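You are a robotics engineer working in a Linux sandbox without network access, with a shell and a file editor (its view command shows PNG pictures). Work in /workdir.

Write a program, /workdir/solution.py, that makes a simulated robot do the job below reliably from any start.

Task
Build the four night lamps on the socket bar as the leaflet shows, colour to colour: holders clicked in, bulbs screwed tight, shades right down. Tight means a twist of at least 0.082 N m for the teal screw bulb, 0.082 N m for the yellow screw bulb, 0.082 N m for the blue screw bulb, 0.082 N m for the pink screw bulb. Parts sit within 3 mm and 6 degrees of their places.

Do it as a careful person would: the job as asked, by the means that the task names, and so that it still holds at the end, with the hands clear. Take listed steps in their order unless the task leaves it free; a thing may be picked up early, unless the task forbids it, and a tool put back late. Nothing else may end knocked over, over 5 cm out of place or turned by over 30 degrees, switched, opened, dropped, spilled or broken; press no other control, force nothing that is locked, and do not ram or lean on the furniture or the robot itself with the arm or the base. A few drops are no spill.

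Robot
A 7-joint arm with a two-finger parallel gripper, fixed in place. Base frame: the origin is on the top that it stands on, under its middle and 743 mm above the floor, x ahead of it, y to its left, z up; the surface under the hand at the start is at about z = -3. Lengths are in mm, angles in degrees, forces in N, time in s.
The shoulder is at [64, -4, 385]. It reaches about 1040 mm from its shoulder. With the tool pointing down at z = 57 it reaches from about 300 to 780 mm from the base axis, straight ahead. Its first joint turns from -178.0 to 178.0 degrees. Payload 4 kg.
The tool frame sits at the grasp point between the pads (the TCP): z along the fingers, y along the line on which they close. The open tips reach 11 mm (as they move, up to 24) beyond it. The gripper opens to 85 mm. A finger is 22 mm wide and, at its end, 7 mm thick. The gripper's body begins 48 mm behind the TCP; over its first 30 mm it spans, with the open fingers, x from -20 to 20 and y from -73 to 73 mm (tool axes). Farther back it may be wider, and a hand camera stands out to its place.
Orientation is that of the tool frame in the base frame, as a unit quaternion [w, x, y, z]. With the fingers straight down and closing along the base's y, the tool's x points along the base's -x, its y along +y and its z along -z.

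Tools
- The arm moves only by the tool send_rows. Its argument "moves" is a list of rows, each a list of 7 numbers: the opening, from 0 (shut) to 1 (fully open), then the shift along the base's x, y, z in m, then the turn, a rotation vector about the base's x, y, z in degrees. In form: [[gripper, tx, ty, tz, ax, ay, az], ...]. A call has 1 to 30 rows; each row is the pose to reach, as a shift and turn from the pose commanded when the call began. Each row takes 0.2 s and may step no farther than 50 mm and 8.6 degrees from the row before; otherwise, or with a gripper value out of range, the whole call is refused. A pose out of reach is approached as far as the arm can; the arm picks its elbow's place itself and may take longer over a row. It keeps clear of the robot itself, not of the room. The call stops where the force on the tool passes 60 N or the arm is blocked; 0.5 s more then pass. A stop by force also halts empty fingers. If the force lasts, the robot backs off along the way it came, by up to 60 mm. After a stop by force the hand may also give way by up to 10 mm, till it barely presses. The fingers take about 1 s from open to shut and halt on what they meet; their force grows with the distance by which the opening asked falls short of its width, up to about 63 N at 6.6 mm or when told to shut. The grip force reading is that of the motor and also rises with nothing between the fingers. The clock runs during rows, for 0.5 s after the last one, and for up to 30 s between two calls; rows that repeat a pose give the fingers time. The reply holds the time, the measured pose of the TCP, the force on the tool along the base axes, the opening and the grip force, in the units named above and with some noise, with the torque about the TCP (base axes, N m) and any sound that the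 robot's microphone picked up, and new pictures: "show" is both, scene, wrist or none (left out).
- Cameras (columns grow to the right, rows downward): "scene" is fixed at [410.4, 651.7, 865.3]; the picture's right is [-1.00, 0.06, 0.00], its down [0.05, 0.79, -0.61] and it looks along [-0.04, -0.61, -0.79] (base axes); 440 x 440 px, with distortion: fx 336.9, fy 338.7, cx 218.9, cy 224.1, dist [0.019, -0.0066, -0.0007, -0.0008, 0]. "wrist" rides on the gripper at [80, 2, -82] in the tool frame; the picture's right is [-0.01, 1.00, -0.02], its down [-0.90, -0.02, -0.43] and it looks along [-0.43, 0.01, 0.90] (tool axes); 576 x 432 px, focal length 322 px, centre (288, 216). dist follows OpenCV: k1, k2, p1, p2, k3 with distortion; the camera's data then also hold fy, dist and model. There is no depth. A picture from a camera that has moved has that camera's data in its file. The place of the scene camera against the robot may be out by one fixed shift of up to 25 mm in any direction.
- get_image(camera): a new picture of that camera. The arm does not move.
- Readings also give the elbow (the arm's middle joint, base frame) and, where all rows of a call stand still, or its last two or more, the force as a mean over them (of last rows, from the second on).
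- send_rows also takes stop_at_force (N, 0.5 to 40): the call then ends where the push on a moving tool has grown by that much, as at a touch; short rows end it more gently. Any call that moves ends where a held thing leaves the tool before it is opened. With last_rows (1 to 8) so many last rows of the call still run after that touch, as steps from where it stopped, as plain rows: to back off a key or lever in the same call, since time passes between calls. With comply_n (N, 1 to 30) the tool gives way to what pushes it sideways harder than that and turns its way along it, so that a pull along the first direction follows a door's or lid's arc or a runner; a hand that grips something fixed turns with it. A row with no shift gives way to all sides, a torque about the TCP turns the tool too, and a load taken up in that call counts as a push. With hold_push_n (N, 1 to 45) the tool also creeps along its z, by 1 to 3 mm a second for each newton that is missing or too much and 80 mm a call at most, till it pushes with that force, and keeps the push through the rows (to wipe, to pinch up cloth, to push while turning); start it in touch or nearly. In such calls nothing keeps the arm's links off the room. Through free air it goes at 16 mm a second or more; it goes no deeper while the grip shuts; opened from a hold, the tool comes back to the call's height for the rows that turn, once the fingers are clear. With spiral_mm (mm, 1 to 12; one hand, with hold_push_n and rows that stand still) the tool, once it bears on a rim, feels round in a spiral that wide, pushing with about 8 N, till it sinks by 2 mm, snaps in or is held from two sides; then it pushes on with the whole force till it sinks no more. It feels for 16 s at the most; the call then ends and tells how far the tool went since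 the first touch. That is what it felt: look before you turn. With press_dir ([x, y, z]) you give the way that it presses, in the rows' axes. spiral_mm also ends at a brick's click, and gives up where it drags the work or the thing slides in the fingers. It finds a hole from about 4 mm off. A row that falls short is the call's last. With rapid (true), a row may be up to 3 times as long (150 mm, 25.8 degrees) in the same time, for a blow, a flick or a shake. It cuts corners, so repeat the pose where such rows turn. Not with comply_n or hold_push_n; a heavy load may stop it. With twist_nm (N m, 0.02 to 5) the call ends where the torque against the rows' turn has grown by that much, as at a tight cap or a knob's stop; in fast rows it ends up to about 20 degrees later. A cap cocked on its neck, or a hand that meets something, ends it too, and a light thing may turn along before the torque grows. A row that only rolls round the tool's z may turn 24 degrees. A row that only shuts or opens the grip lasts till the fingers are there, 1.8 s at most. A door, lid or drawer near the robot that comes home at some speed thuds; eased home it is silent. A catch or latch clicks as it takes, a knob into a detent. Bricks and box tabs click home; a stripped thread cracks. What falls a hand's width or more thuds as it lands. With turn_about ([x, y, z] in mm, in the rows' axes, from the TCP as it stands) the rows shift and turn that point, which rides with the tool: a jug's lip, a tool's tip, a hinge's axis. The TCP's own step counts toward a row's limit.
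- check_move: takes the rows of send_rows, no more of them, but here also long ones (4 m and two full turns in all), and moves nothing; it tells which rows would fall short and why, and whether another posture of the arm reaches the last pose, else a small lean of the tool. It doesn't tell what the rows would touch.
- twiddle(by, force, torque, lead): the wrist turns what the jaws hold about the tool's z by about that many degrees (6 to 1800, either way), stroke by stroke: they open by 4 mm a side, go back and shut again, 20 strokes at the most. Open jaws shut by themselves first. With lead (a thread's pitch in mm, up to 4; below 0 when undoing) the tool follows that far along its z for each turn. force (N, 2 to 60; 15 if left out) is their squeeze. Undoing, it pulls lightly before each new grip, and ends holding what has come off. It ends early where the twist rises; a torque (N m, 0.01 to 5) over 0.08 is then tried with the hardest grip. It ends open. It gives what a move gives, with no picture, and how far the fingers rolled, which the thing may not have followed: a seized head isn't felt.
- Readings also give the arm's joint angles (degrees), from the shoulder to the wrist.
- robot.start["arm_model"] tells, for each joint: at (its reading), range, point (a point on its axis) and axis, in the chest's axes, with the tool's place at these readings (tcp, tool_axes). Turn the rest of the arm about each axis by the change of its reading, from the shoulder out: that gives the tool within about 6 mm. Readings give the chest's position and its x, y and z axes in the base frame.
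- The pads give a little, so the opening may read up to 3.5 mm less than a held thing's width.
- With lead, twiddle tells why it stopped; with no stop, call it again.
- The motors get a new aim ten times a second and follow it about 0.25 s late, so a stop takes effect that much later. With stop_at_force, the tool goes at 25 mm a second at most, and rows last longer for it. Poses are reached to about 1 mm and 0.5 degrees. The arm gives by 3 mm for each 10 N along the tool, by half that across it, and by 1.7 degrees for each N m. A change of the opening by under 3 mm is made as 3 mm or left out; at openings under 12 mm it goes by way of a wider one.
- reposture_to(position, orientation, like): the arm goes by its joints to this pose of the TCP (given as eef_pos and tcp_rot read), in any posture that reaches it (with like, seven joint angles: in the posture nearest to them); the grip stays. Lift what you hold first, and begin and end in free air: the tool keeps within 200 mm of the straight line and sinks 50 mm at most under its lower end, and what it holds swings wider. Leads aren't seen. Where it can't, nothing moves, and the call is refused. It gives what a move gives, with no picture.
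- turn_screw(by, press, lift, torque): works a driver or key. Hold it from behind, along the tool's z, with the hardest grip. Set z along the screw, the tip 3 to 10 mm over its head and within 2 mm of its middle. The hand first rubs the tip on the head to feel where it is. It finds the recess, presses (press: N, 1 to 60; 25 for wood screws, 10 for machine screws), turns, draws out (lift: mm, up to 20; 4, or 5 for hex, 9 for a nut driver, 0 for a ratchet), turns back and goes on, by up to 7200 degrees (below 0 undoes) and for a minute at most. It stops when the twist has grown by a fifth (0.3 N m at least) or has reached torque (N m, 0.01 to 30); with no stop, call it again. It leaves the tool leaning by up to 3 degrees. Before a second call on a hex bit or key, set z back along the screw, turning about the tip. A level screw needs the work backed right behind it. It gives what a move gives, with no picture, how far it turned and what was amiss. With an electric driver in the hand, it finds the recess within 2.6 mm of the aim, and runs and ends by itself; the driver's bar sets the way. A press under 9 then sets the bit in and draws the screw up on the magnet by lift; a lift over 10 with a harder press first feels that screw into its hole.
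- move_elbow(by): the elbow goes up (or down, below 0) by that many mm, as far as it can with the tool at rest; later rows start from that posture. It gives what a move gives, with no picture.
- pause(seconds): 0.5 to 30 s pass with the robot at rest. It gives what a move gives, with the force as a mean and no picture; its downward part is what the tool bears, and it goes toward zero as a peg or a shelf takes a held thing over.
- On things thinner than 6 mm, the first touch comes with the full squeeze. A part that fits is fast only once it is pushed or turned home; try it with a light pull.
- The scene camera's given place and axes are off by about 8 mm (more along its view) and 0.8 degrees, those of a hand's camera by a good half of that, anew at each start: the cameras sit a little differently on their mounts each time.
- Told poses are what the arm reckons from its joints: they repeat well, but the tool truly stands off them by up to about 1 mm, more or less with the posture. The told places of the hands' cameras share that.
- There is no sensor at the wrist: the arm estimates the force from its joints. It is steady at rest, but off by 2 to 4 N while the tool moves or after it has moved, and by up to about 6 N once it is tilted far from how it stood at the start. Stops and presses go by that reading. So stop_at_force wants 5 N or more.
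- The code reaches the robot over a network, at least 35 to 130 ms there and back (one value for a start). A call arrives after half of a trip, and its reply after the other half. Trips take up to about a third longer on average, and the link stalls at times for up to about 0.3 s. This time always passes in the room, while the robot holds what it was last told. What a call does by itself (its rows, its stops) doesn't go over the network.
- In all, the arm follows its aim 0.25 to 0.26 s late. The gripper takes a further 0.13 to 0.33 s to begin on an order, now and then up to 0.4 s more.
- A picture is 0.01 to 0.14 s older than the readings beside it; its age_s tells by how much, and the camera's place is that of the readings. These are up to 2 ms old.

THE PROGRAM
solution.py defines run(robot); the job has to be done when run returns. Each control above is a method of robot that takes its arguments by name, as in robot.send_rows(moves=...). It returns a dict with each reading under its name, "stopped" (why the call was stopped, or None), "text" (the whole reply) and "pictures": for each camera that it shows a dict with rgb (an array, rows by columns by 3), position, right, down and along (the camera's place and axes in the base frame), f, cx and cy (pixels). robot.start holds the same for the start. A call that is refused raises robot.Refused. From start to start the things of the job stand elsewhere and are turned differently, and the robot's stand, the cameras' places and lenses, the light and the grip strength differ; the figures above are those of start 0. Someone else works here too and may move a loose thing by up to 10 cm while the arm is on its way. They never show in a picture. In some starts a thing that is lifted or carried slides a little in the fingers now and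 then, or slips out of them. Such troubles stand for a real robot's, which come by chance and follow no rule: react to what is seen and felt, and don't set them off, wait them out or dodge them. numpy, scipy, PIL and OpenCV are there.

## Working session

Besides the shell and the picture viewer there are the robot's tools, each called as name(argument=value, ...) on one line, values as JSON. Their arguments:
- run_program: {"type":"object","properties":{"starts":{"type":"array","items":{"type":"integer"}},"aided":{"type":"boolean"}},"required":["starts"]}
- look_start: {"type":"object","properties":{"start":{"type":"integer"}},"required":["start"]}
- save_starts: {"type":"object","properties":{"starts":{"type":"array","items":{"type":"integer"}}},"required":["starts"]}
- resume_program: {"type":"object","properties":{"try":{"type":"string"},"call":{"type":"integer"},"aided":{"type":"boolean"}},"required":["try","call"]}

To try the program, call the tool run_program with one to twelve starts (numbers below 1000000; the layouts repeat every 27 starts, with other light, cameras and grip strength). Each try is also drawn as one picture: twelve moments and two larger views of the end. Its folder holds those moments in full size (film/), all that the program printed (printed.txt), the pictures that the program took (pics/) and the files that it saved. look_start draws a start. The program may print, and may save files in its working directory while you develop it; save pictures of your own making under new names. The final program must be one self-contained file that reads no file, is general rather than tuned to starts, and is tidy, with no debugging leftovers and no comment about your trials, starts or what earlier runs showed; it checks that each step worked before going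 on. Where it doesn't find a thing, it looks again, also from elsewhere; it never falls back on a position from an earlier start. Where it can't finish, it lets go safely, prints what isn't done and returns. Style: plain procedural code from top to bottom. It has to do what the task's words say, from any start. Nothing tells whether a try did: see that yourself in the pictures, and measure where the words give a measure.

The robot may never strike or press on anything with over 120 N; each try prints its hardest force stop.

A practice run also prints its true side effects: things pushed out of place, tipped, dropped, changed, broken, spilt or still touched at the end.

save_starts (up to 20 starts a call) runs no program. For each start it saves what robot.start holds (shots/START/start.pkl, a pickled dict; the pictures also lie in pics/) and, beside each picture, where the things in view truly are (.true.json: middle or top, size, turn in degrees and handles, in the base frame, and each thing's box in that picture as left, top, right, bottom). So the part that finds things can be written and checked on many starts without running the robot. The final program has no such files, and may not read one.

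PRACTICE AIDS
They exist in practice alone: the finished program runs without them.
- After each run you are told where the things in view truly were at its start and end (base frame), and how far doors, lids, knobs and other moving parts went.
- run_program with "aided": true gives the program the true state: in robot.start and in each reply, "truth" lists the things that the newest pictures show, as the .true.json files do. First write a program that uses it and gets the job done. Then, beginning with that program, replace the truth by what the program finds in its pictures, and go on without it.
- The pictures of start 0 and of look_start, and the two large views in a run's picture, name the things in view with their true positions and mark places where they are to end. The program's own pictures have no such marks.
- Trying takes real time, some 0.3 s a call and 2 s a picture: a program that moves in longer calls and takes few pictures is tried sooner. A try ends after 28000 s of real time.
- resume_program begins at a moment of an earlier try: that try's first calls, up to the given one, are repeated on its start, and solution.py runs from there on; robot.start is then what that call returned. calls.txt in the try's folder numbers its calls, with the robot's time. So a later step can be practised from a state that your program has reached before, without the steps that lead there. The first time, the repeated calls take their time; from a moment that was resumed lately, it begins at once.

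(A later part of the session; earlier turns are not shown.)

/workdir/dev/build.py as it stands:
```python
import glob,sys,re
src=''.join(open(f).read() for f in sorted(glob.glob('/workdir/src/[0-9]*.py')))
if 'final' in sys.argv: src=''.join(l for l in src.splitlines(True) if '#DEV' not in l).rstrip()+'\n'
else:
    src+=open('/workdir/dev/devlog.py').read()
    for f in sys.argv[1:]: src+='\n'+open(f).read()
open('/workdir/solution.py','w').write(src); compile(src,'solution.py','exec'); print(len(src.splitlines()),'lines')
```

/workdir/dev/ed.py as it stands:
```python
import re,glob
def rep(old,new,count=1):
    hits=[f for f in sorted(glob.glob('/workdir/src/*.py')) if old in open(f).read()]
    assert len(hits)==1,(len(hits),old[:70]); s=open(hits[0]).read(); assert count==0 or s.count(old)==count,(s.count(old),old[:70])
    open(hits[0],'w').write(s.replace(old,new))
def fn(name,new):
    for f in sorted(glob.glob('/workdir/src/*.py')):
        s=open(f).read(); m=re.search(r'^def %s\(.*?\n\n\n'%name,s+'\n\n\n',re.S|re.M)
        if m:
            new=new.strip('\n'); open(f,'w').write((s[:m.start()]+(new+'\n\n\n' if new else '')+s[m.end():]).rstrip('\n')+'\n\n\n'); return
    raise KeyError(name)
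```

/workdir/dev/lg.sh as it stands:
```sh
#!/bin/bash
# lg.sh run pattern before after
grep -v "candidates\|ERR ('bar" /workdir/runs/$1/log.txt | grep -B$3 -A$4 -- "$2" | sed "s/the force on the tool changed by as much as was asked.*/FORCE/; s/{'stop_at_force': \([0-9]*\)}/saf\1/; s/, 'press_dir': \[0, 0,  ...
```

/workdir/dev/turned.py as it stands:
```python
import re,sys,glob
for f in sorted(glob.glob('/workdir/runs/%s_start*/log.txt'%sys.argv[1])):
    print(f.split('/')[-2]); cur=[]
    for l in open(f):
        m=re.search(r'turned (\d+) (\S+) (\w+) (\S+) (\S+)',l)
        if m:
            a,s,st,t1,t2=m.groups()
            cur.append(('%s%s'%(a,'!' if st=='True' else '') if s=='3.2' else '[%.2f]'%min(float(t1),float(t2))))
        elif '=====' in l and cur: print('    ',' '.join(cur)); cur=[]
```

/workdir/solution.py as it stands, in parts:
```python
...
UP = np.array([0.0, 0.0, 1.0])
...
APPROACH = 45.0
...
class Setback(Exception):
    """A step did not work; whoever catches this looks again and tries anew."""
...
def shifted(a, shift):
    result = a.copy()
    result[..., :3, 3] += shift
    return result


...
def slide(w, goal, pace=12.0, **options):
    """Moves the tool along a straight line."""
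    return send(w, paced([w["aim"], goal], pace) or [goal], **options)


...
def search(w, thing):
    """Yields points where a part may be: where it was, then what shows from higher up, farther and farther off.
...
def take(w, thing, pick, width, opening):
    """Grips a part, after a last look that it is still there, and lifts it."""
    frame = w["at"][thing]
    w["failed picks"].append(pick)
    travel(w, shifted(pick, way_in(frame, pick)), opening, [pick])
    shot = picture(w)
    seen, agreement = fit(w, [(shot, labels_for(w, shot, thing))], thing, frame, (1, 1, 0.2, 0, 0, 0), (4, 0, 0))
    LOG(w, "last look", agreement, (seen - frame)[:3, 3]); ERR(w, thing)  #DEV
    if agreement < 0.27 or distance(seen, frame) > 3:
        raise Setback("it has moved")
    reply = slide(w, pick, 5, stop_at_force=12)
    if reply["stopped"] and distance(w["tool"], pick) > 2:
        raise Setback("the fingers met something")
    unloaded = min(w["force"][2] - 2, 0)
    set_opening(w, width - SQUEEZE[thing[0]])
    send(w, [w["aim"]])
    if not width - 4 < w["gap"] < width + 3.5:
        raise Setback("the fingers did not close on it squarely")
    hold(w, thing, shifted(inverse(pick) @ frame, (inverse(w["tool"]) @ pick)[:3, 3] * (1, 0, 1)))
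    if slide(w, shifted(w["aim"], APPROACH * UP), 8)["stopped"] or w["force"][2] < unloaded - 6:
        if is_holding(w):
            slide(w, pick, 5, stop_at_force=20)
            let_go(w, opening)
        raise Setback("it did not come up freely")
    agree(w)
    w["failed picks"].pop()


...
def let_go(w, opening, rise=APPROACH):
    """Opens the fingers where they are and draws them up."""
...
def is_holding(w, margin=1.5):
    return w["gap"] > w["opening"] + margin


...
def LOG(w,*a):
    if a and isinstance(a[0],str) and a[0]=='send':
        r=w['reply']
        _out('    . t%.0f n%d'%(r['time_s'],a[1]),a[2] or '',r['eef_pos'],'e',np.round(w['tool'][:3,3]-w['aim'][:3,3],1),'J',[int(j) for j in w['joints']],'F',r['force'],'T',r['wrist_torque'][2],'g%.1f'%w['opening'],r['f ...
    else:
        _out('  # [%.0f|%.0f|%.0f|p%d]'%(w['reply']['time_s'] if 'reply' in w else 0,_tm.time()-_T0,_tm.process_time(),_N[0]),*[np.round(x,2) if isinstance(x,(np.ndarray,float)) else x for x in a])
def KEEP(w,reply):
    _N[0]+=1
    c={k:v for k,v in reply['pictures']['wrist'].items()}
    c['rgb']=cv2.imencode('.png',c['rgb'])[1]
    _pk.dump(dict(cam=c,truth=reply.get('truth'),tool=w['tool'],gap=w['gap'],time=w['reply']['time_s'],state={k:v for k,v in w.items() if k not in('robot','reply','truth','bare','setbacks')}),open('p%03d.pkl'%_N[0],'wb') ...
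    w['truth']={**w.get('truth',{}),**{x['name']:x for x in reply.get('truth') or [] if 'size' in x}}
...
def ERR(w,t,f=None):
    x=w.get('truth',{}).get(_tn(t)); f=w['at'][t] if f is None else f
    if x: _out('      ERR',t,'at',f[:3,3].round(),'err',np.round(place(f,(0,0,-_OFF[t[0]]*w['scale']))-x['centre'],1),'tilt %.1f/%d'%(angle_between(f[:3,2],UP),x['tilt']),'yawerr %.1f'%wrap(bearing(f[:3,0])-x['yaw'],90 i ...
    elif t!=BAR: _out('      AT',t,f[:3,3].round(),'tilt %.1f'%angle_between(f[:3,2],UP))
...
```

run_program(starts=[1013,2001,2002,2003,2004,2005,2006,2007,2008,2009,2010,2011], aided=true)

```text
start 1013: the program ran to its end; ended at 1758 s after 895 calls; force stops 0; side effects: none; picture: runs/033_start1013/film.png
truly, at the start (base frame, mm): socket bar middle [231.0, 184.0, 6.0], turned -90.0 degrees; teal mini shade middle [298.0, -335.0, 22.0], turned -33.0 degrees; yellow mini shade middle [182.0, -104.0, 30.0], turned -100.0 degrees; blue mini shade middle [180.0, -317.0, 22.0], turned -105.0 degrees; pink mini shade middle [307.0, -126.0, 30.0], turned 31.0 degrees; teal plug-in holder middle [212.0, 454.0, 26.0], turned -92.0 degrees; teal screw bulb middle [307.0, 564.0, 12.0], turned -67.0 degrees; yellow plug-in holder middle [406.0, 406.0, 11.0], turned -31.0 degrees; blue plug-in holder middle [154.0, 456.0, 26.0], turned -92.0 degrees; blue screw bulb middle [385.0, 567.0, 4.0], turned 123.0 degrees; pink plug-in holder middle [271.0, 452.0, 26.0], turned -92.0 degrees; pink screw bulb middle [227.0, 607.0, 4.0], turned 24.0 degrees; night lamp leaflet middle [453.0, 164.0, 115.0], turned -91.0 degrees; bulb board middle [243.0, 492.0, 4.0], turned -92.0 degrees
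truly, at the end (base frame, mm): socket bar middle [233.0, 184.0, 6.0], turned -90.0 degrees; teal mini shade middle [234.0, 321.0, 66.0], turned 89.0 degrees; yellow mini shade middle [234.0, 229.0, 66.0], turned -90.0 degrees; blue mini shade middle [232.0, 139.0, 66.0], turned -91.0 degrees; pink mini shade middle [232.0, 47.0, 66.0], turned 89.0 degrees; yellow screw bulb middle [234.0, 230.0, 66.0], turned 111.0 degrees; blue screw bulb middle [233.0, 139.0, 66.0], turned -63.0 degrees; pink screw bulb middle [232.0, 48.0, 66.0], turned -155.0 degrees; night lamp leaflet middle [453.0, 164.0, 115.0], turned -91.0 degrees
truly, parts that move: brown mailer left inner wall turns from 90 (shut) to 0 (open) degrees: 0 at the start, 0 to 0 on the way, 0 at the end; brown mailer left wall top turns from 90 (shut) to 0 (open) degrees: 0 at the start, 0 to 0 on the way, 0 at the end
yellow shade: it has moved
All four lamps are built.

start 2001: the program ran to its end; ended at 1380 s after 825 calls; force stops 0; side effects: none; picture: runs/033_start2001/film.png
truly, at the start (base frame, mm): socket bar middle [375.0, -11.0, 9.0], turned -130.0 degrees; teal mini shade middle [275.0, -260.0, 34.0], turned 125.0 degrees; yellow mini shade middle [158.0, -198.0, 34.0], turned -135.0 degrees; blue mini shade middle [-5.0, -353.0, 25.0], turned -154.0 degrees; pink mini shade middle [155.0, -358.0, 34.0], turned -43.0 degrees; teal plug-in holder middle [533.0, 204.0, 30.0], turned -131.0 degrees; teal screw bulb middle [636.0, 227.0, 30.0], turned 67.0 degrees; yellow plug-in holder middle [555.0, 27.0, 14.0], turned -3.0 degrees; yellow screw bulb middle [589.0, 268.0, 30.0], turned -77.0 degrees; blue plug-in holder middle [486.0, 245.0, 30.0], turned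 -131.0 degrees; blue screw bulb middle [684.0, 186.0, 30.0], turned -129.0 degrees; pink plug-in holder middle [581.0, 163.0, 30.0], turned -131.0 degrees; pink screw bulb middle [541.0, 309.0, 30.0], turned -152.0 degrees; bulb board middle [585.0, 216.0, 7.0], turned -131.0 degrees
truly, at the end (base frame, mm): socket bar middle [377.0, -11.0, 9.0], turned -130.0 degrees; teal mini shade middle [470.0, 102.0, 73.0], turned 140.0 degrees; yellow mini shade middle [409.0, 26.0, 73.0], turned -129.0 degrees; blue mini shade middle [347.0, -49.0, 73.0], turned -130.0 degrees; pink mini shade middle [285.0, -124.0, 73.0], turned -39.0 degrees; teal screw bulb middle [471.0, 102.0, 73.0], turned -166.0 degrees; blue screw bulb middle [347.0, -48.0, 73.0], turned -2.0 degrees; pink screw bulb middle [285.0, -123.0, 73.0], turned -24.0 degrees; night lamp leaflet middle [557.0, -190.0, 133.0], turned -131.0 degrees; shade board middle [164.0, -273.0, -3.0], turned -131.0 degrees
truly, parts that move: brown mailer left inner wall turns from 90 (shut) to 0 (open) degrees: 0 at the start, 0 to 0 on the way, 0 at the end; brown mailer left wall top turns from 90 (shut) to 0 (open) degrees: 0 at the start, 0 to 0 on the way, 0 at the end
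All four lamps are built.

start 2002: the program ran to its end; ended at 1336 s after 719 calls; force stops 0; side effects: none; picture: runs/033_start2002/film.png
truly, at the start (base frame, mm): socket bar middle [355.0, 151.0, 16.0], turned -121.0 degrees; teal mini shade middle [270.0, -251.0, 42.0], turned 83.0 degrees; yellow mini shade middle [192.0, -90.0, 42.0], turned -125.0 degrees; blue mini shade middle [83.0, -268.0, 35.0], turned -175.0 degrees; pink mini shade middle [296.0, -142.0, 42.0], turned 52.0 degrees; teal plug-in holder middle [489.0, 380.0, 38.0], turned -121.0 degrees; teal screw bulb middle [592.0, 465.0, 22.0], turned -120.0 degrees; yellow plug-in holder middle [603.0, 311.0, 38.0], turned -116.0 degrees; yellow screw bulb middle [479.0, 491.0, 39.0], turned 21.0 degrees; blue plug-in holder middle [373.0, 450.0, 20.0], turned 19.0 degrees; blue screw bulb middle [651.0, 453.0, 14.0], turned 18.0 degrees; pink plug-in holder middle [546.0, 345.0, 38.0], turned -121.0 degrees; pink screw bulb middle [536.0, 457.0, 39.0], turned 61.0 degrees; bulb board middle [541.0, 401.0, 13.0], turned -121.0 degrees
truly, at the end (base frame, mm): socket bar middle [354.0, 150.0, 16.0], turned -121.0 degrees; teal mini shade middle [434.0, 284.0, 84.0], turned 149.0 degrees; yellow mini shade middle [381.0, 194.0, 84.0], turned -121.0 degrees; blue mini shade middle [327.0, 105.0, 84.0], turned -121.0 degrees; pink mini shade middle [276.0, 17.0, 84.0], turned 59.0 degrees; teal screw bulb middle [433.0, 283.0, 84.0], turned -178.0 degrees; yellow screw bulb middle [380.0, 194.0, 84.0], turned 94.0 degrees; blue screw bulb middle [328.0, 106.0, 84.0], turned -6.0 degrees; pink screw bulb middle [275.0, 17.0, 84.0], turned 133.0 degrees; night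 lamp leaflet middle [571.0, 11.0, 124.0], turned -121.0 degrees
truly, parts that move: brown mailer left inner wall turns from 90 (shut) to 0 (open) degrees: 0 at the start, 0 to 0 on the way, 0 at the end; brown mailer left wall top turns from 90 (shut) to 0 (open) degrees: 0 at the start, 0 to 0 on the way, 0 at the end
All four lamps are built.

start 2003: the program ran to its end; ended at 1323 s after 738 calls; force stops 0; side effects: none; picture: runs/033_start2003/film.png
truly, at the start (base frame, mm): socket bar middle [345.0, 72.0, 15.0], turned -121.0 degrees; teal mini shade middle [216.0, -393.0, 36.0], turned 119.0 degrees; yellow mini shade middle [161.0, -159.0, 40.0], turned -125.0 degrees; pink mini shade middle [324.0, -186.0, 38.0], turned -25.0 degrees; teal plug-in holder middle [472.0, 299.0, 36.0], turned -121.0 degrees; teal screw bulb middle [613.0, 402.0, 12.0], turned 66.0 degrees; yellow plug-in holder middle [674.0, 198.0, 20.0], turned 21.0 degrees; yellow screw bulb middle [463.0, 404.0, 36.0], turned -74.0 degrees; blue plug-in holder middle [419.0, 332.0, 36.0], turned -121.0 degrees; blue screw bulb middle [677.0, 273.0, 12.0], turned 7.0 degrees; pink plug-in holder middle [526.0, 267.0, 36.0], turned -121.0 degrees; pink screw bulb middle [551.0, 426.0, 12.0], turned -94.0 degrees; night lamp leaflet middle [564.0, -70.0, 130.0], turned -121.0 degrees; bulb board middle [521.0, 319.0, 13.0], turned -121.0 degrees
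truly, at the end (base frame, mm): socket bar middle [347.0, 72.0, 15.0], turned -120.0 degrees; teal mini shade middle [421.0, 198.0, 79.0], turned 149.0 degrees; yellow mini shade middle [371.0, 114.0, 79.0], turned -121.0 degrees; blue mini shade middle [322.0, 31.0, 79.0], turned -29.0 degrees; pink mini shade middle [273.0, -53.0, 79.0], turned -121.0 degrees; teal screw bulb middle [421.0, 199.0, 79.0], turned 120.0 degrees; yellow screw bulb middle [371.0, 114.0, 79.0], turned -8.0 degrees; blue screw bulb middle [322.0, 31.0, 79.0], turned 65.0 degrees; pink screw bulb middle [273.0, -53.0, 79.0], turned 79.0 degrees; night lamp leaflet middle [564.0, -70.0, 130.0], turned -121.0 degrees
truly, parts that move: brown mailer left inner wall turns from 90 (shut) to 0 (open) degrees: 0 at the start, 0 to 0 on the way, 0 at the end
All four lamps are built.

start 2004: the program ran to its end; ended at 1336 s after 736 calls; force stops 0; side effects: none; picture: runs/033_start2004/film.png
truly, at the start (base frame, mm): socket bar middle [379.0, 9.0, 11.0], turned -128.0 degrees; teal mini shade middle [76.0, -448.0, 26.0], turned -126.0 degrees; yellow mini shade middle [158.0, -191.0, 35.0], turned -134.0 degrees; blue mini shade middle [2.0, -346.0, 26.0], turned 59.0 degrees; pink mini shade middle [257.0, -282.0, 35.0], turned 81.0 degrees; teal plug-in holder middle [544.0, 207.0, 30.0], turned -130.0 degrees; teal screw bulb middle [728.0, 269.0, 7.0], turned 97.0 degrees; yellow plug-in holder middle [713.0, 87.0, 15.0], turned -132.0 degrees; yellow screw bulb middle [551.0, 306.0, 31.0], turned -178.0 degrees; blue plug-in holder middle [499.0, 245.0, 30.0], turned -130.0 degrees; blue screw bulb middle [787.0, 169.0, 8.0], turned -12.0 degrees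; pink plug-in holder middle [589.0, 169.0, 30.0], turned -130.0 degrees; pink screw bulb middle [654.0, 318.0, 7.0], turned 133.0 degrees; night lamp leaflet middle [569.0, -170.0, 118.0], turned -118.0 degrees
truly, at the end (base frame, mm): socket bar middle [379.0, 12.0, 11.0], turned -129.0 degrees; teal mini shade middle [465.0, 118.0, 71.0], turned -129.0 degrees; yellow mini shade middle [408.0, 48.0, 71.0], turned -129.0 degrees; blue mini shade middle [350.0, -24.0, 71.0], turned 51.0 degrees; pink mini shade middle [294.0, -95.0, 71.0], turned 51.0 degrees; teal screw bulb middle [465.0, 119.0, 71.0], turned 106.0 degrees; yellow screw bulb middle [407.0, 47.0, 71.0], turned -140.0 degrees; blue screw bulb middle [351.0, -24.0, 71.0], turned 40.0 degrees; pink screw bulb middle [294.0, -95.0, 71.0], turned 30.0 degrees; night lamp leaflet middle [569.0, -170.0, 118.0], turned -118.0 degrees
truly, parts that move: brown mailer left inner wall turns from 90 (shut) to 0 (open) degrees: 0 at the start, 0 to 0 on the way, 0 at the end; brown mailer left wall top turns from 90 (shut) to 0 (open) degrees: 0 at the start, 0 to 0 on the way, 0 at the end
teal bulb: it has moved
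All four lamps are built.

start 2005: the program ran to its end; ended at 1512 s after 829 calls; force stops 0; side effects: none; picture: runs/033_start2005/film.png
truly, at the start (base frame, mm): socket bar middle [241.0, 232.0, 7.0], turned -90.0 degrees; teal mini shade middle [311.0, -141.0, 33.0], turned 166.0 degrees; yellow mini shade middle [197.0, -54.0, 33.0], turned -94.0 degrees; blue mini shade middle [244.0, -293.0, 23.0], turned 172.0 degrees; pink mini shade middle [325.0, -40.0, 33.0], turned -95.0 degrees; teal plug-in holder middle [246.0, 502.0, 28.0], turned -91.0 degrees; teal screw bulb middle [289.0, 676.0, 4.0], turned -171.0 degrees; yellow plug-in holder middle [446.0, 532.0, 11.0], turned 47.0 degrees; yellow screw bulb middle [184.0, 588.0, 28.0], turned 150.0 degrees; blue plug-in holder middle [183.0, 503.0, 28.0], turned -91.0 degrees; blue screw bulb middle [482.0, 579.0, 4.0], turned 166.0 degrees; pink plug-in holder middle [309.0, 501.0, 28.0], turned -91.0 degrees; pink screw bulb middle [230.0, 678.0, 4.0], turned 131.0 degrees; night lamp leaflet middle [500.0, 223.0, 114.0], turned -83.0 degrees
truly, at the end (base frame, mm): socket bar middle [241.0, 232.0, 7.0], turned -90.0 degrees; teal mini shade middle [242.0, 378.0, 71.0], turned -178.0 degrees; yellow mini shade middle [241.0, 280.0, 71.0], turned -91.0 degrees; blue mini shade middle [241.0, 183.0, 71.0], turned 180.0 degrees; pink mini shade middle [239.0, 86.0, 71.0], turned -90.0 degrees; teal screw bulb middle [242.0, 378.0, 71.0], turned -112.0 degrees; yellow screw bulb middle [241.0, 281.0, 71.0], turned 125.0 degrees; blue screw bulb middle [241.0, 183.0, 71.0], turned 100.0 degrees; pink screw bulb middle [240.0, 86.0, 71.0], turned 86.0 degrees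; night lamp leaflet middle [500.0, 223.0, 114.0], turned -83.0 degrees; bulb board middle [278.0, 544.0, 5.0], turned -91.0 degrees
truly, parts that move: brown mailer left inner wall turns from 90 (shut) to 0 (open) degrees: 0 at the start, 0 to 0 on the way, 0 at the end
All four lamps are built.

start 2006: the program ran to its end; ended at 1256 s after 699 calls; force stops 0; side effects: none; picture: runs/033_start2006/film.png
truly, at the start (base frame, mm): socket bar middle [270.0, 190.0, 9.0], turned -103.0 degrees; teal mini shade middle [327.0, -118.0, 34.0], turned 82.0 degrees; yellow mini shade middle [175.0, -86.0, 34.0], turned -104.0 degrees; blue mini shade middle [160.0, -305.0, 25.0], turned -116.0 degrees; pink mini shade middle [301.0, -251.0, 34.0], turned -13.0 degrees; teal plug-in holder middle [300.0, 454.0, 29.0], turned -100.0 degrees; teal screw bulb middle [381.0, 612.0, 6.0], turned 39.0 degrees; yellow plug-in holder middle [487.0, 442.0, 11.0], turned 91.0 degrees; yellow screw bulb middle [253.0, 547.0, 30.0], turned 26.0 degrees; blue plug-in holder middle [239.0, 465.0, 29.0], turned -100.0 degrees; blue screw bulb middle [510.0, 510.0, 6.0], turned 99.0 degrees; pink plug-in holder middle [360.0, 444.0, 29.0], turned -100.0 degrees; pink screw bulb middle [314.0, 537.0, 30.0], turned -121.0 degrees; bulb board middle [337.0, 490.0, 6.0], turned -100.0 degrees
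truly, at the end (base frame, mm): socket bar middle [274.0, 190.0, 9.0], turned -103.0 degrees; teal mini shade middle [307.0, 329.0, 72.0], turned 77.0 degrees; yellow mini shade middle [285.0, 236.0, 72.0], turned -103.0 degrees; blue mini shade middle [264.0, 144.0, 71.0], turned -103.0 degrees; pink mini shade middle [242.0, 51.0, 72.0], turned -13.0 degrees; teal screw bulb middle [307.0, 330.0, 72.0], turned 160.0 degrees; yellow screw bulb middle [285.0, 237.0, 72.0], turned 90.0 degrees; blue screw bulb middle [263.0, 144.0, 72.0], turned 39.0 degrees; pink screw bulb middle [241.0, 51.0, 72.0], turned -56.0 degrees; night lamp leaflet middle [506.0, 145.0, 127.0], turned -98.0 degrees
truly, parts that move: brown mailer left inner wall turns from 90 (shut) to 0 (open) degrees: 0 at the start, 0 to 0 on the way, 0 at the end
All four lamps are built.

start 2007: the program ran to its end; ended at 1537 s after 810 calls; force stops 0; side effects: none; picture: runs/033_start2007/film.png
truly, at the start (base frame, mm): socket bar middle [345.0, 203.0, 12.0], turned -92.0 degrees; teal mini shade middle [347.0, -240.0, 37.0], turned 57.0 degrees; yellow mini shade middle [245.0, -80.0, 37.0], turned -102.0 degrees; pink mini shade middle [397.0, -77.0, 37.0], turned -14.0 degrees; teal plug-in holder middle [356.0, 461.0, 32.0], turned -98.0 degrees; teal screw bulb middle [417.0, 603.0, 9.0], turned -175.0 degrees; yellow plug-in holder middle [476.0, 444.0, 32.0], turned 82.0 degrees; yellow screw bulb middle [309.0, 551.0, 33.0], turned 9.0 degrees; blue plug-in holder middle [202.0, 511.0, 17.0], turned 97.0 degrees; blue screw bulb middle [475.0, 559.0, 18.0], turned -85.0 degrees; pink plug-in holder middle [416.0, 453.0, 32.0], turned -98.0 degrees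; pink screw bulb middle [364.0, 641.0, 9.0], turned -163.0 degrees; bulb board middle [392.0, 497.0, 10.0], turned -98.0 degrees; night lamp leaflet middle [596.0, 173.0, 138.0], turned -100.0 degrees
truly, at the end (base frame, mm): socket bar middle [340.0, 205.0, 12.0], turned -93.0 degrees; teal mini shade middle [348.0, 344.0, 74.0], turned 87.0 degrees; yellow mini shade middle [342.0, 251.0, 74.0], turned -94.0 degrees; blue mini shade middle [337.0, 158.0, 74.0], turned 177.0 degrees; pink mini shade middle [332.0, 65.0, 74.0], turned -3.0 degrees; teal screw bulb middle [348.0, 345.0, 74.0], turned 2.0 degrees; yellow screw bulb middle [343.0, 251.0, 74.0], turned 121.0 degrees; blue screw bulb middle [337.0, 159.0, 74.0], turned -53.0 degrees; pink screw bulb middle [332.0, 65.0, 74.0], turned 49.0 degrees; night lamp leaflet middle [596.0, 173.0, 138.0], turned -100.0 degrees
truly, parts that move: brown mailer left inner wall turns from 90 (shut) to 0 (open) degrees: 0 at the start, 0 to 0 on the way, 0 at the end
All four lamps are built.

start 2008: the program ran to its end; ended at 1640 s after 999 calls; force stops 0; side effects: none; picture: runs/033_start2008/film.png
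truly, at the start (base frame, mm): socket bar middle [340.0, -20.0, 14.0], turned -133.0 degrees; teal mini shade middle [179.0, -411.0, 39.0], turned -124.0 degrees; yellow mini shade middle [140.0, -253.0, 39.0], turned -137.0 degrees; blue mini shade middle [64.0, -471.0, 30.0], turned -81.0 degrees; pink mini shade middle [285.0, -290.0, 36.0], turned 44.0 degrees; teal plug-in holder middle [621.0, 88.0, 35.0], turned 44.0 degrees; teal screw bulb middle [674.0, 285.0, 10.0], turned 18.0 degrees; yellow plug-in holder middle [533.0, 178.0, 35.0], turned 44.0 degrees; yellow screw bulb middle [550.0, 282.0, 35.0], turned -8.0 degrees; blue plug-in holder middle [406.0, 281.0, 18.0], turned 168.0 degrees; blue screw bulb middle [693.0, 216.0, 11.0], turned 135.0 degrees; pink plug-in holder middle [577.0, 133.0, 35.0], turned -136.0 degrees; pink screw bulb middle [594.0, 237.0, 35.0], turned 1.0 degrees
truly, at the end (base frame, mm): socket bar middle [342.0, -21.0, 14.0], turned -133.0 degrees; teal mini shade middle [441.0, 86.0, 77.0], turned -133.0 degrees; yellow mini shade middle [376.0, 15.0, 77.0], turned -133.0 degrees; blue mini shade middle [308.0, -56.0, 77.0], turned -43.0 degrees; pink mini shade middle [243.0, -127.0, 77.0], turned 137.0 degrees; teal screw bulb middle [441.0, 87.0, 78.0], turned -50.0 degrees; yellow screw bulb middle [375.0, 15.0, 78.0], turned -23.0 degrees; blue screw bulb middle [309.0, -56.0, 78.0], turned 35.0 degrees; pink screw bulb middle [243.0, -127.0, 78.0], turned -14.0 degrees; night lamp leaflet middle [553.0, -217.0, 138.0], turned -130.0 degrees; shade board middle [144.0, -333.0, 2.0], turned -133.0 degrees
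truly, parts that move: brown mailer left inner wall turns from 90 (shut) to 0 (open) degrees: 0 at the start, 0 to 0 on the way, 0 at the end
pink shade: it did not come up freely
All four lamps are built.

start 2009: the program ran to its end; ended at 1527 s after 894 calls; force stops 0; side effects: none; picture: runs/033_start2009/film.png
truly, at the start (base frame, mm): socket bar middle [398.0, 83.0, 11.0], turned -122.0 degrees; yellow mini shade middle [190.0, -153.0, 36.0], turned -123.0 degrees; blue mini shade middle [133.0, -278.0, 36.0], turned 58.0 degrees; pink mini shade middle [227.0, -303.0, 36.0], turned 171.0 degrees; teal plug-in holder middle [512.0, 328.0, 30.0], turned -120.0 degrees; teal screw bulb middle [603.0, 367.0, 31.0], turned -176.0 degrees; yellow plug-in holder middle [537.0, 179.0, 15.0], turned 18.0 degrees; yellow screw bulb middle [501.0, 427.0, 31.0], turned -117.0 degrees; blue plug-in holder middle [461.0, 358.0, 30.0], turned -120.0 degrees; blue screw bulb middle [755.0, 286.0, 8.0], turned 174.0 degrees; pink plug-in holder middle [563.0, 298.0, 30.0], turned -120.0 degrees; pink screw bulb middle [552.0, 397.0, 31.0], turned 142.0 degrees; bulb board middle [558.0, 347.0, 8.0], turned -120.0 degrees
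truly, at the end (base frame, mm): socket bar middle [399.0, 83.0, 11.0], turned -122.0 degrees; teal mini shade middle [472.0, 200.0, 71.0], turned 148.0 degrees; yellow mini shade middle [423.0, 123.0, 71.0], turned -122.0 degrees; blue mini shade middle [375.0, 44.0, 71.0], turned 60.0 degrees; pink mini shade middle [326.0, -34.0, 71.0], turned 148.0 degrees; teal screw bulb middle [472.0, 200.0, 71.0], turned -143.0 degrees; yellow screw bulb middle [424.0, 122.0, 71.0], turned -76.0 degrees; blue screw bulb middle [375.0, 44.0, 71.0], turned 62.0 degrees; pink screw bulb middle [326.0, -33.0, 71.0], turned -176.0 degrees; night lamp leaflet middle [606.0, -51.0, 134.0], turned -122.0 degrees
teal shade: it did not come up freely
blue shade: it has moved
All four lamps are built.

start 2010: the program ran to its end; ended at 1524 s after 860 calls; force stops 0; side effects: none; picture: runs/033_start2010/film.png
truly, at the start (base frame, mm): socket bar middle [295.0, 133.0, 12.0], turned -100.0 degrees; teal mini shade middle [309.0, -161.0, 35.0], turned 141.0 degrees; yellow mini shade middle [196.0, -158.0, 35.0], turned -106.0 degrees; blue mini shade middle [8.0, -304.0, 27.0], turned 151.0 degrees; pink mini shade middle [294.0, -313.0, 35.0], turned -149.0 degrees; teal plug-in holder middle [335.0, 376.0, 31.0], turned -102.0 degrees; teal screw bulb middle [414.0, 400.0, 17.0], turned -110.0 degrees; yellow plug-in holder middle [453.0, 289.0, 16.0], turned 82.0 degrees; yellow screw bulb middle [294.0, 464.0, 31.0], turned 50.0 degrees; blue plug-in holder middle [278.0, 388.0, 31.0], turned -102.0 degrees; blue screw bulb middle [499.0, 470.0, 10.0], turned 11.0 degrees; pink plug-in holder middle [391.0, 365.0, 31.0], turned -102.0 degrees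; pink screw bulb middle [376.0, 505.0, 9.0], turned 142.0 degrees; night lamp leaflet middle [553.0, 65.0, 128.0], turned -101.0 degrees; bulb board middle [371.0, 409.0, 10.0], turned -102.0 degrees
truly, at the end (base frame, mm): socket bar middle [295.0, 134.0, 12.0], turned -100.0 degrees; teal mini shade middle [317.0, 265.0, 70.0], turned 170.0 degrees; yellow mini shade middle [303.0, 178.0, 70.0], turned -100.0 degrees; blue mini shade middle [288.0, 90.0, 70.0], turned 170.0 degrees; pink mini shade middle [272.0, 3.0, 70.0], turned -100.0 degrees; teal screw bulb middle [318.0, 266.0, 70.0], turned -88.0 degrees; yellow screw bulb middle [302.0, 178.0, 70.0], turned -41.0 degrees; blue screw bulb middle [288.0, 91.0, 70.0], turned -2.0 degrees; pink screw bulb middle [272.0, 2.0, 70.0], turned -127.0 degrees; night lamp leaflet middle [553.0, 65.0, 128.0], turned -101.0 degrees; shade board middle [240.0, -223.0, 1.0], turned -102.0 degrees
All four lamps are built.

start 2011: the program ran to its end; ended at 1486 s after 831 calls; force stops 0; side effects: none; picture: runs/033_start2011/film.png
truly, at the start (base frame, mm): socket bar middle [287.0, 90.0, 16.0], turned -102.0 degrees; teal mini shade middle [273.0, -395.0, 32.0], turned -23.0 degrees; yellow mini shade middle [221.0, -172.0, 42.0], turned -103.0 degrees; blue mini shade middle [125.0, -337.0, 37.0], turned 75.0 degrees; pink mini shade middle [345.0, -230.0, 42.0], turned 126.0 degrees; teal plug-in holder middle [329.0, 368.0, 37.0], turned -99.0 degrees; teal screw bulb middle [446.0, 516.0, 13.0], turned -133.0 degrees; yellow plug-in holder middle [453.0, 349.0, 37.0], turned 81.0 degrees; yellow screw bulb middle [280.0, 462.0, 38.0], turned 126.0 degrees; blue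 plug-in holder middle [267.0, 378.0, 37.0], turned -99.0 degrees; blue screw bulb middle [519.0, 507.0, 13.0], turned 71.0 degrees; pink plug-in holder middle [391.0, 358.0, 37.0], turned -99.0 degrees; pink screw bulb middle [323.0, 537.0, 13.0], turned -150.0 degrees; bulb board middle [367.0, 405.0, 14.0], turned -99.0 degrees
truly, at the end (base frame, mm): socket bar middle [288.0, 91.0, 16.0], turned -102.0 degrees; teal mini shade middle [319.0, 234.0, 80.0], turned -13.0 degrees; yellow mini shade middle [299.0, 138.0, 80.0], turned -103.0 degrees; blue mini shade middle [277.0, 43.0, 80.0], turned 77.0 degrees; pink mini shade middle [257.0, -52.0, 80.0], turned 167.0 degrees; yellow screw bulb middle [298.0, 139.0, 80.0], turned 126.0 degrees; blue screw bulb middle [277.0, 43.0, 80.0], turned 67.0 degrees; pink screw bulb middle [256.0, -52.0, 80.0], turned -11.0 degrees; night lamp leaflet middle [556.0, 62.0, 140.0], turned -99.0 degrees
All four lamps are built.
```

```bash
cd /workdir && for r in 2008 2009; do bash dev/lg.sh 033_start$r "SETBACK it did not come" 9 0 170; done; grep -c "reposture refused" runs/033*/log.txt | tr '\n' ' ' | sed 's/runs.033_start//g; s/.log.txt//g'; grep -l CRASH runs/033*/log.txt; python3 dev/turned.py 033 | cut -c1-150 | tail -13
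```

```text
 # [1552|2054|54|p110] plan 0.89 of 25 bad 0 0 pick [-30. 376. 65. -24. 6. 75.] put [-37. 282. 109. 1. 11. -6.] 56.58 74.58 [-24. 50. 10. 120. 47. 23. 29.] [-36. 36. 1. 1
 . t1554 n6 [287.3, -255.0, 121.1] e [-0.1 -0.1 -0.4] J [-36, 35, 10, 127, -2, 16, -12] F [-0.4, -3.1, -1.6] T -0.07 g74.6 75.1 0.0 
 . t1558 n15 [298.9, -275.8, 109.1] e [0.3 0.1 0. ] J [-26, 43, 4, 119, 43, 32, 33] F [-0.3, -2.7, -2.1] T -0.32 g74.6 75.1 0.1 
 # [1558|2058|54|p111] last look 0.66 [-0.23 -0.11 0.06]
 ERR ('shade', 3) at [ 284. -290. 36.] err [-0.5 -0.3 -0.1] tilt 14.2/14 yawerr 0.2
 . t1561 n11 saf12 [290.4, -283.6, 65.4] e [-0.5 0.2 -0. ] J [-24, 50, 9, 120, 47, 23, 28] F [-1.7, -2.0, -1.2] T -0.19 g74.6 75.1 0.1 
 . t1563 n1 [290.5, -283.5, 65.7] e [-0.4 0.3 0.3] J [-24, 50, 8, 120, 47, 23, 28] F [-1.7, -1.8, -0.8] T -0.18 g50.6 56.8 46.4 
 . t1564 n1 [290.5, -283.5, 65.7] e [-0.4 0.3 0.3] J [-24, 50, 8, 120, 47, 23, 28] F [-1.7, -1.7, -0.8] T -0.16 g50.6 56.8 46.9 
 . t1565 n7 [291.0, -284.1, 109.2] e [0. 0. 0.] J [-27, 43, 5, 120, 44, 30, 33] F [-0.4, -1.2, -0.6] T -0.11 g50.6 50.8 0.2 stopped in row 7: the held thing left the tool
 # [1565|2064|54|p111] SETBACK it did not come up freely
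 # [1281|1550|55|p94] plan 0.17 of 95 bad 0 0 pick [-41. 354. 62. -0. 0. 22.] put [ 26. 459. 98. 0. -0. -58.] 53.62 71.62 [-40. 45. 1. 125. -2. 10. 25.] [ 34. 46. 12. 105
 . t1285 n12 [319.0, -228.3, 114.8] e [ 0.2 -0.3 -0.9] J [-42, 36, 1, 127, -10, 16, 17] F [-0.9, -2.5, -0.7] T 0.03 g71.6 72.5 0.0 
 . t1286 n4 [325.8, -231.7, 105.8] e [ 0.2 -0.2 -0.7] J [-39, 38, 1, 124, -1, 18, 23] F [0.2, -0.5, -1.3] T -0.11 g71.6 72.5 0.0 
 # [1286|1554|55|p95] last look 0.78 [-0.04 0.06 -0.08]
 ERR ('shade', 0) at [ 325. -231. 35.] err [ 1. -0.4 -0.6] tilt 0.5/0 yawerr 0.3
 . t1289 n11 saf12 [325.6, -231.2, 62.0] e [0.4 0.2 0.5] J [-40, 45, 0, 124, -2, 10, 24] F [-1.7, -3.4, -0.3] T 0.03 g71.6 72.5 0.0 
 . t1291 n1 [325.6, -231.4, 62.2] e [0.4 0. 0.7] J [-40, 45, 0, 124, -2, 10, 24] F [-1.5, -3.6, -0.2] T 0.06 g47.6 53.6 35.6 
 . t1292 n1 [325.6, -231.4, 62.2] e [0.4 0. 0.7] J [-40, 45, 0, 124, -2, 10, 24] F [-1.7, -3.5, -0.1] T 0.07 g47.6 53.6 35.3 
 . t1294 n7 [325.7, -230.8, 106.5] e [0. 0. 0.] J [-40, 38, 0, 124, -1, 17, 23] F [1.0, 0.3, -0.6] T 0.03 g47.6 47.6 0.2 stopped in row 7: the held thing left the tool; t
 # [1294|1562|55|p95] SETBACK it did not come up freely
1013:4 2001:0 2002:0 2003:0 2004:0 2005:0 2006:0 2007:0 2008:0 2009:0 2010:0 2011:0      140 140 140! [0.01] 124 140! [-0.00] 112! [0.03] 80! [0.02] 68 140! [0.03] 124! [0.27] [0.29]
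     140! [-0.03] 44 140! [-0.01] 140! [-0.08] 140! [-0.14] 92 140! [-0.15] 132! [0.27] [0.15] [0.32]
     180! [-0.01] 148! [0.01] 28 180! [-0.11] 168! [-0.04] 164 180 180! [-0.03] 44! [0.30] [0.31]
033_start2010
     140 140 140! [0.00] 120 140 140 [0.02] 140! [0.17] [0.18] [0.37] [0.14] [0.34]
     140 140! [-0.10] 128! [0.01] 140 140! [0.02] 44 140! [-0.01] 108 [0.01] 140! [0.24] [0.11] [0.34]
     140 140 140 140 140! [0.01] 108! [-0.02] 100 [-0.01] 140! [-0.01] 112! [0.22] [0.18] [0.28]
     140 140 140! [-0.01] 140 140! [-0.01] 140! [0.25] [0.27]
033_start2011
     140 140! [-0.00] 80 140 140 140 [0.02] 140! [0.31] [0.33]
     108 108! [0.01] 68 108 108 108 108 [-0.00] 108! [0.06] [0.20] [0.19] [0.24]
     108! [-0.00] 88 108! [-0.01] 60 108! [0.01] 108 108 108 [0.01] 108! [-0.00] 64! [-0.12] 32! [-0.13] 28! [0.19] [0.37] [0.27]
     140 140 140 140 140! [-0.04] 72 [0.03] 140! [0.15] [0.34] [0.23]
```

```bash
cd /workdir && cat > /tmp/e.py <<'EOF'
exec(open('/workdir/dev/ed.py').read())
rep('''    if slide(w, shifted(w["aim"], APPROACH * UP), 8)["stopped"] or w["force"][2] < unloaded - 6:
        if is_holding(w):
            slide(w, pick, 5, stop_at_force=20)
            let_go(w, opening)
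        raise Setback("it did not come up freely")
''','''    stopped = slide(w, shifted(w["aim"], APPROACH * UP), 8)["stopped"]
    if not is_holding(w):
        raise Setback("it slipped out of the fingers")
    if stopped or w["force"][2] < unloaded - 6:
        slide(w, pick, 5, stop_at_force=20)
        let_go(w, opening)
        raise Setback("it did not come up freely")
''')
EOF
python3 /tmp/e.py; python3 dev/build.py final; python3 dev/flakes.py | grep -v "unused local"; grep -n "LOG\|ERR\|KEEP\|truth\|DEV\|open(" solution.py; python3 -c "import ast;ast.parse(open('solution.py').read())"; cp solution.py dev/final_034.py
python3 - <<'EOF'
import glob,re,numpy as np
R=[]
for f in sorted(glob.glob('/workdir/runs/0[23]*/log.txt')):
    L=open(f).read().split('\n')
    for i,l in enumerate(L):
        if '] last look' in l:
            M=[x for x in L[i+1:i+8] if x.strip().startswith('. t')][:4]
            kind=re.search(r"\('(\w+)'",L[i+1])
            if len(M)==4 and ' IH ' in M[3] and ' IH ' not in M[2] and kind:
                g=re.search(r' g([\d.]+) ([\d.]+)',M[3]); R.append((round(float(g[2])-float(g[1]),1),kind[1],'left the tool' in M[3]))
print(len(R),sorted(R)[:10])
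EOF
```

```text
1884 lines
unused ['run', 'wall']
longest 130
400 [(-1.0, 'shade', True), (0.0, 'shade', True), (0.2, 'shade', True), (4.9, 'bulb', False), (4.9, 'bulb', False), (4.9, 'bulb', False), (4.9, 'bulb', False), (4.9, 'bulb', False), (4.9, 'bulb', False), (4.9, 'bulb', False)]
```

```bash
cd /workdir && cmp solution.py dev/final_034.py && grep -c "LOG\|ERR\|KEEP\|truth" solution.py; wc -l solution.py
```

```text
0
1884 solution.py
```

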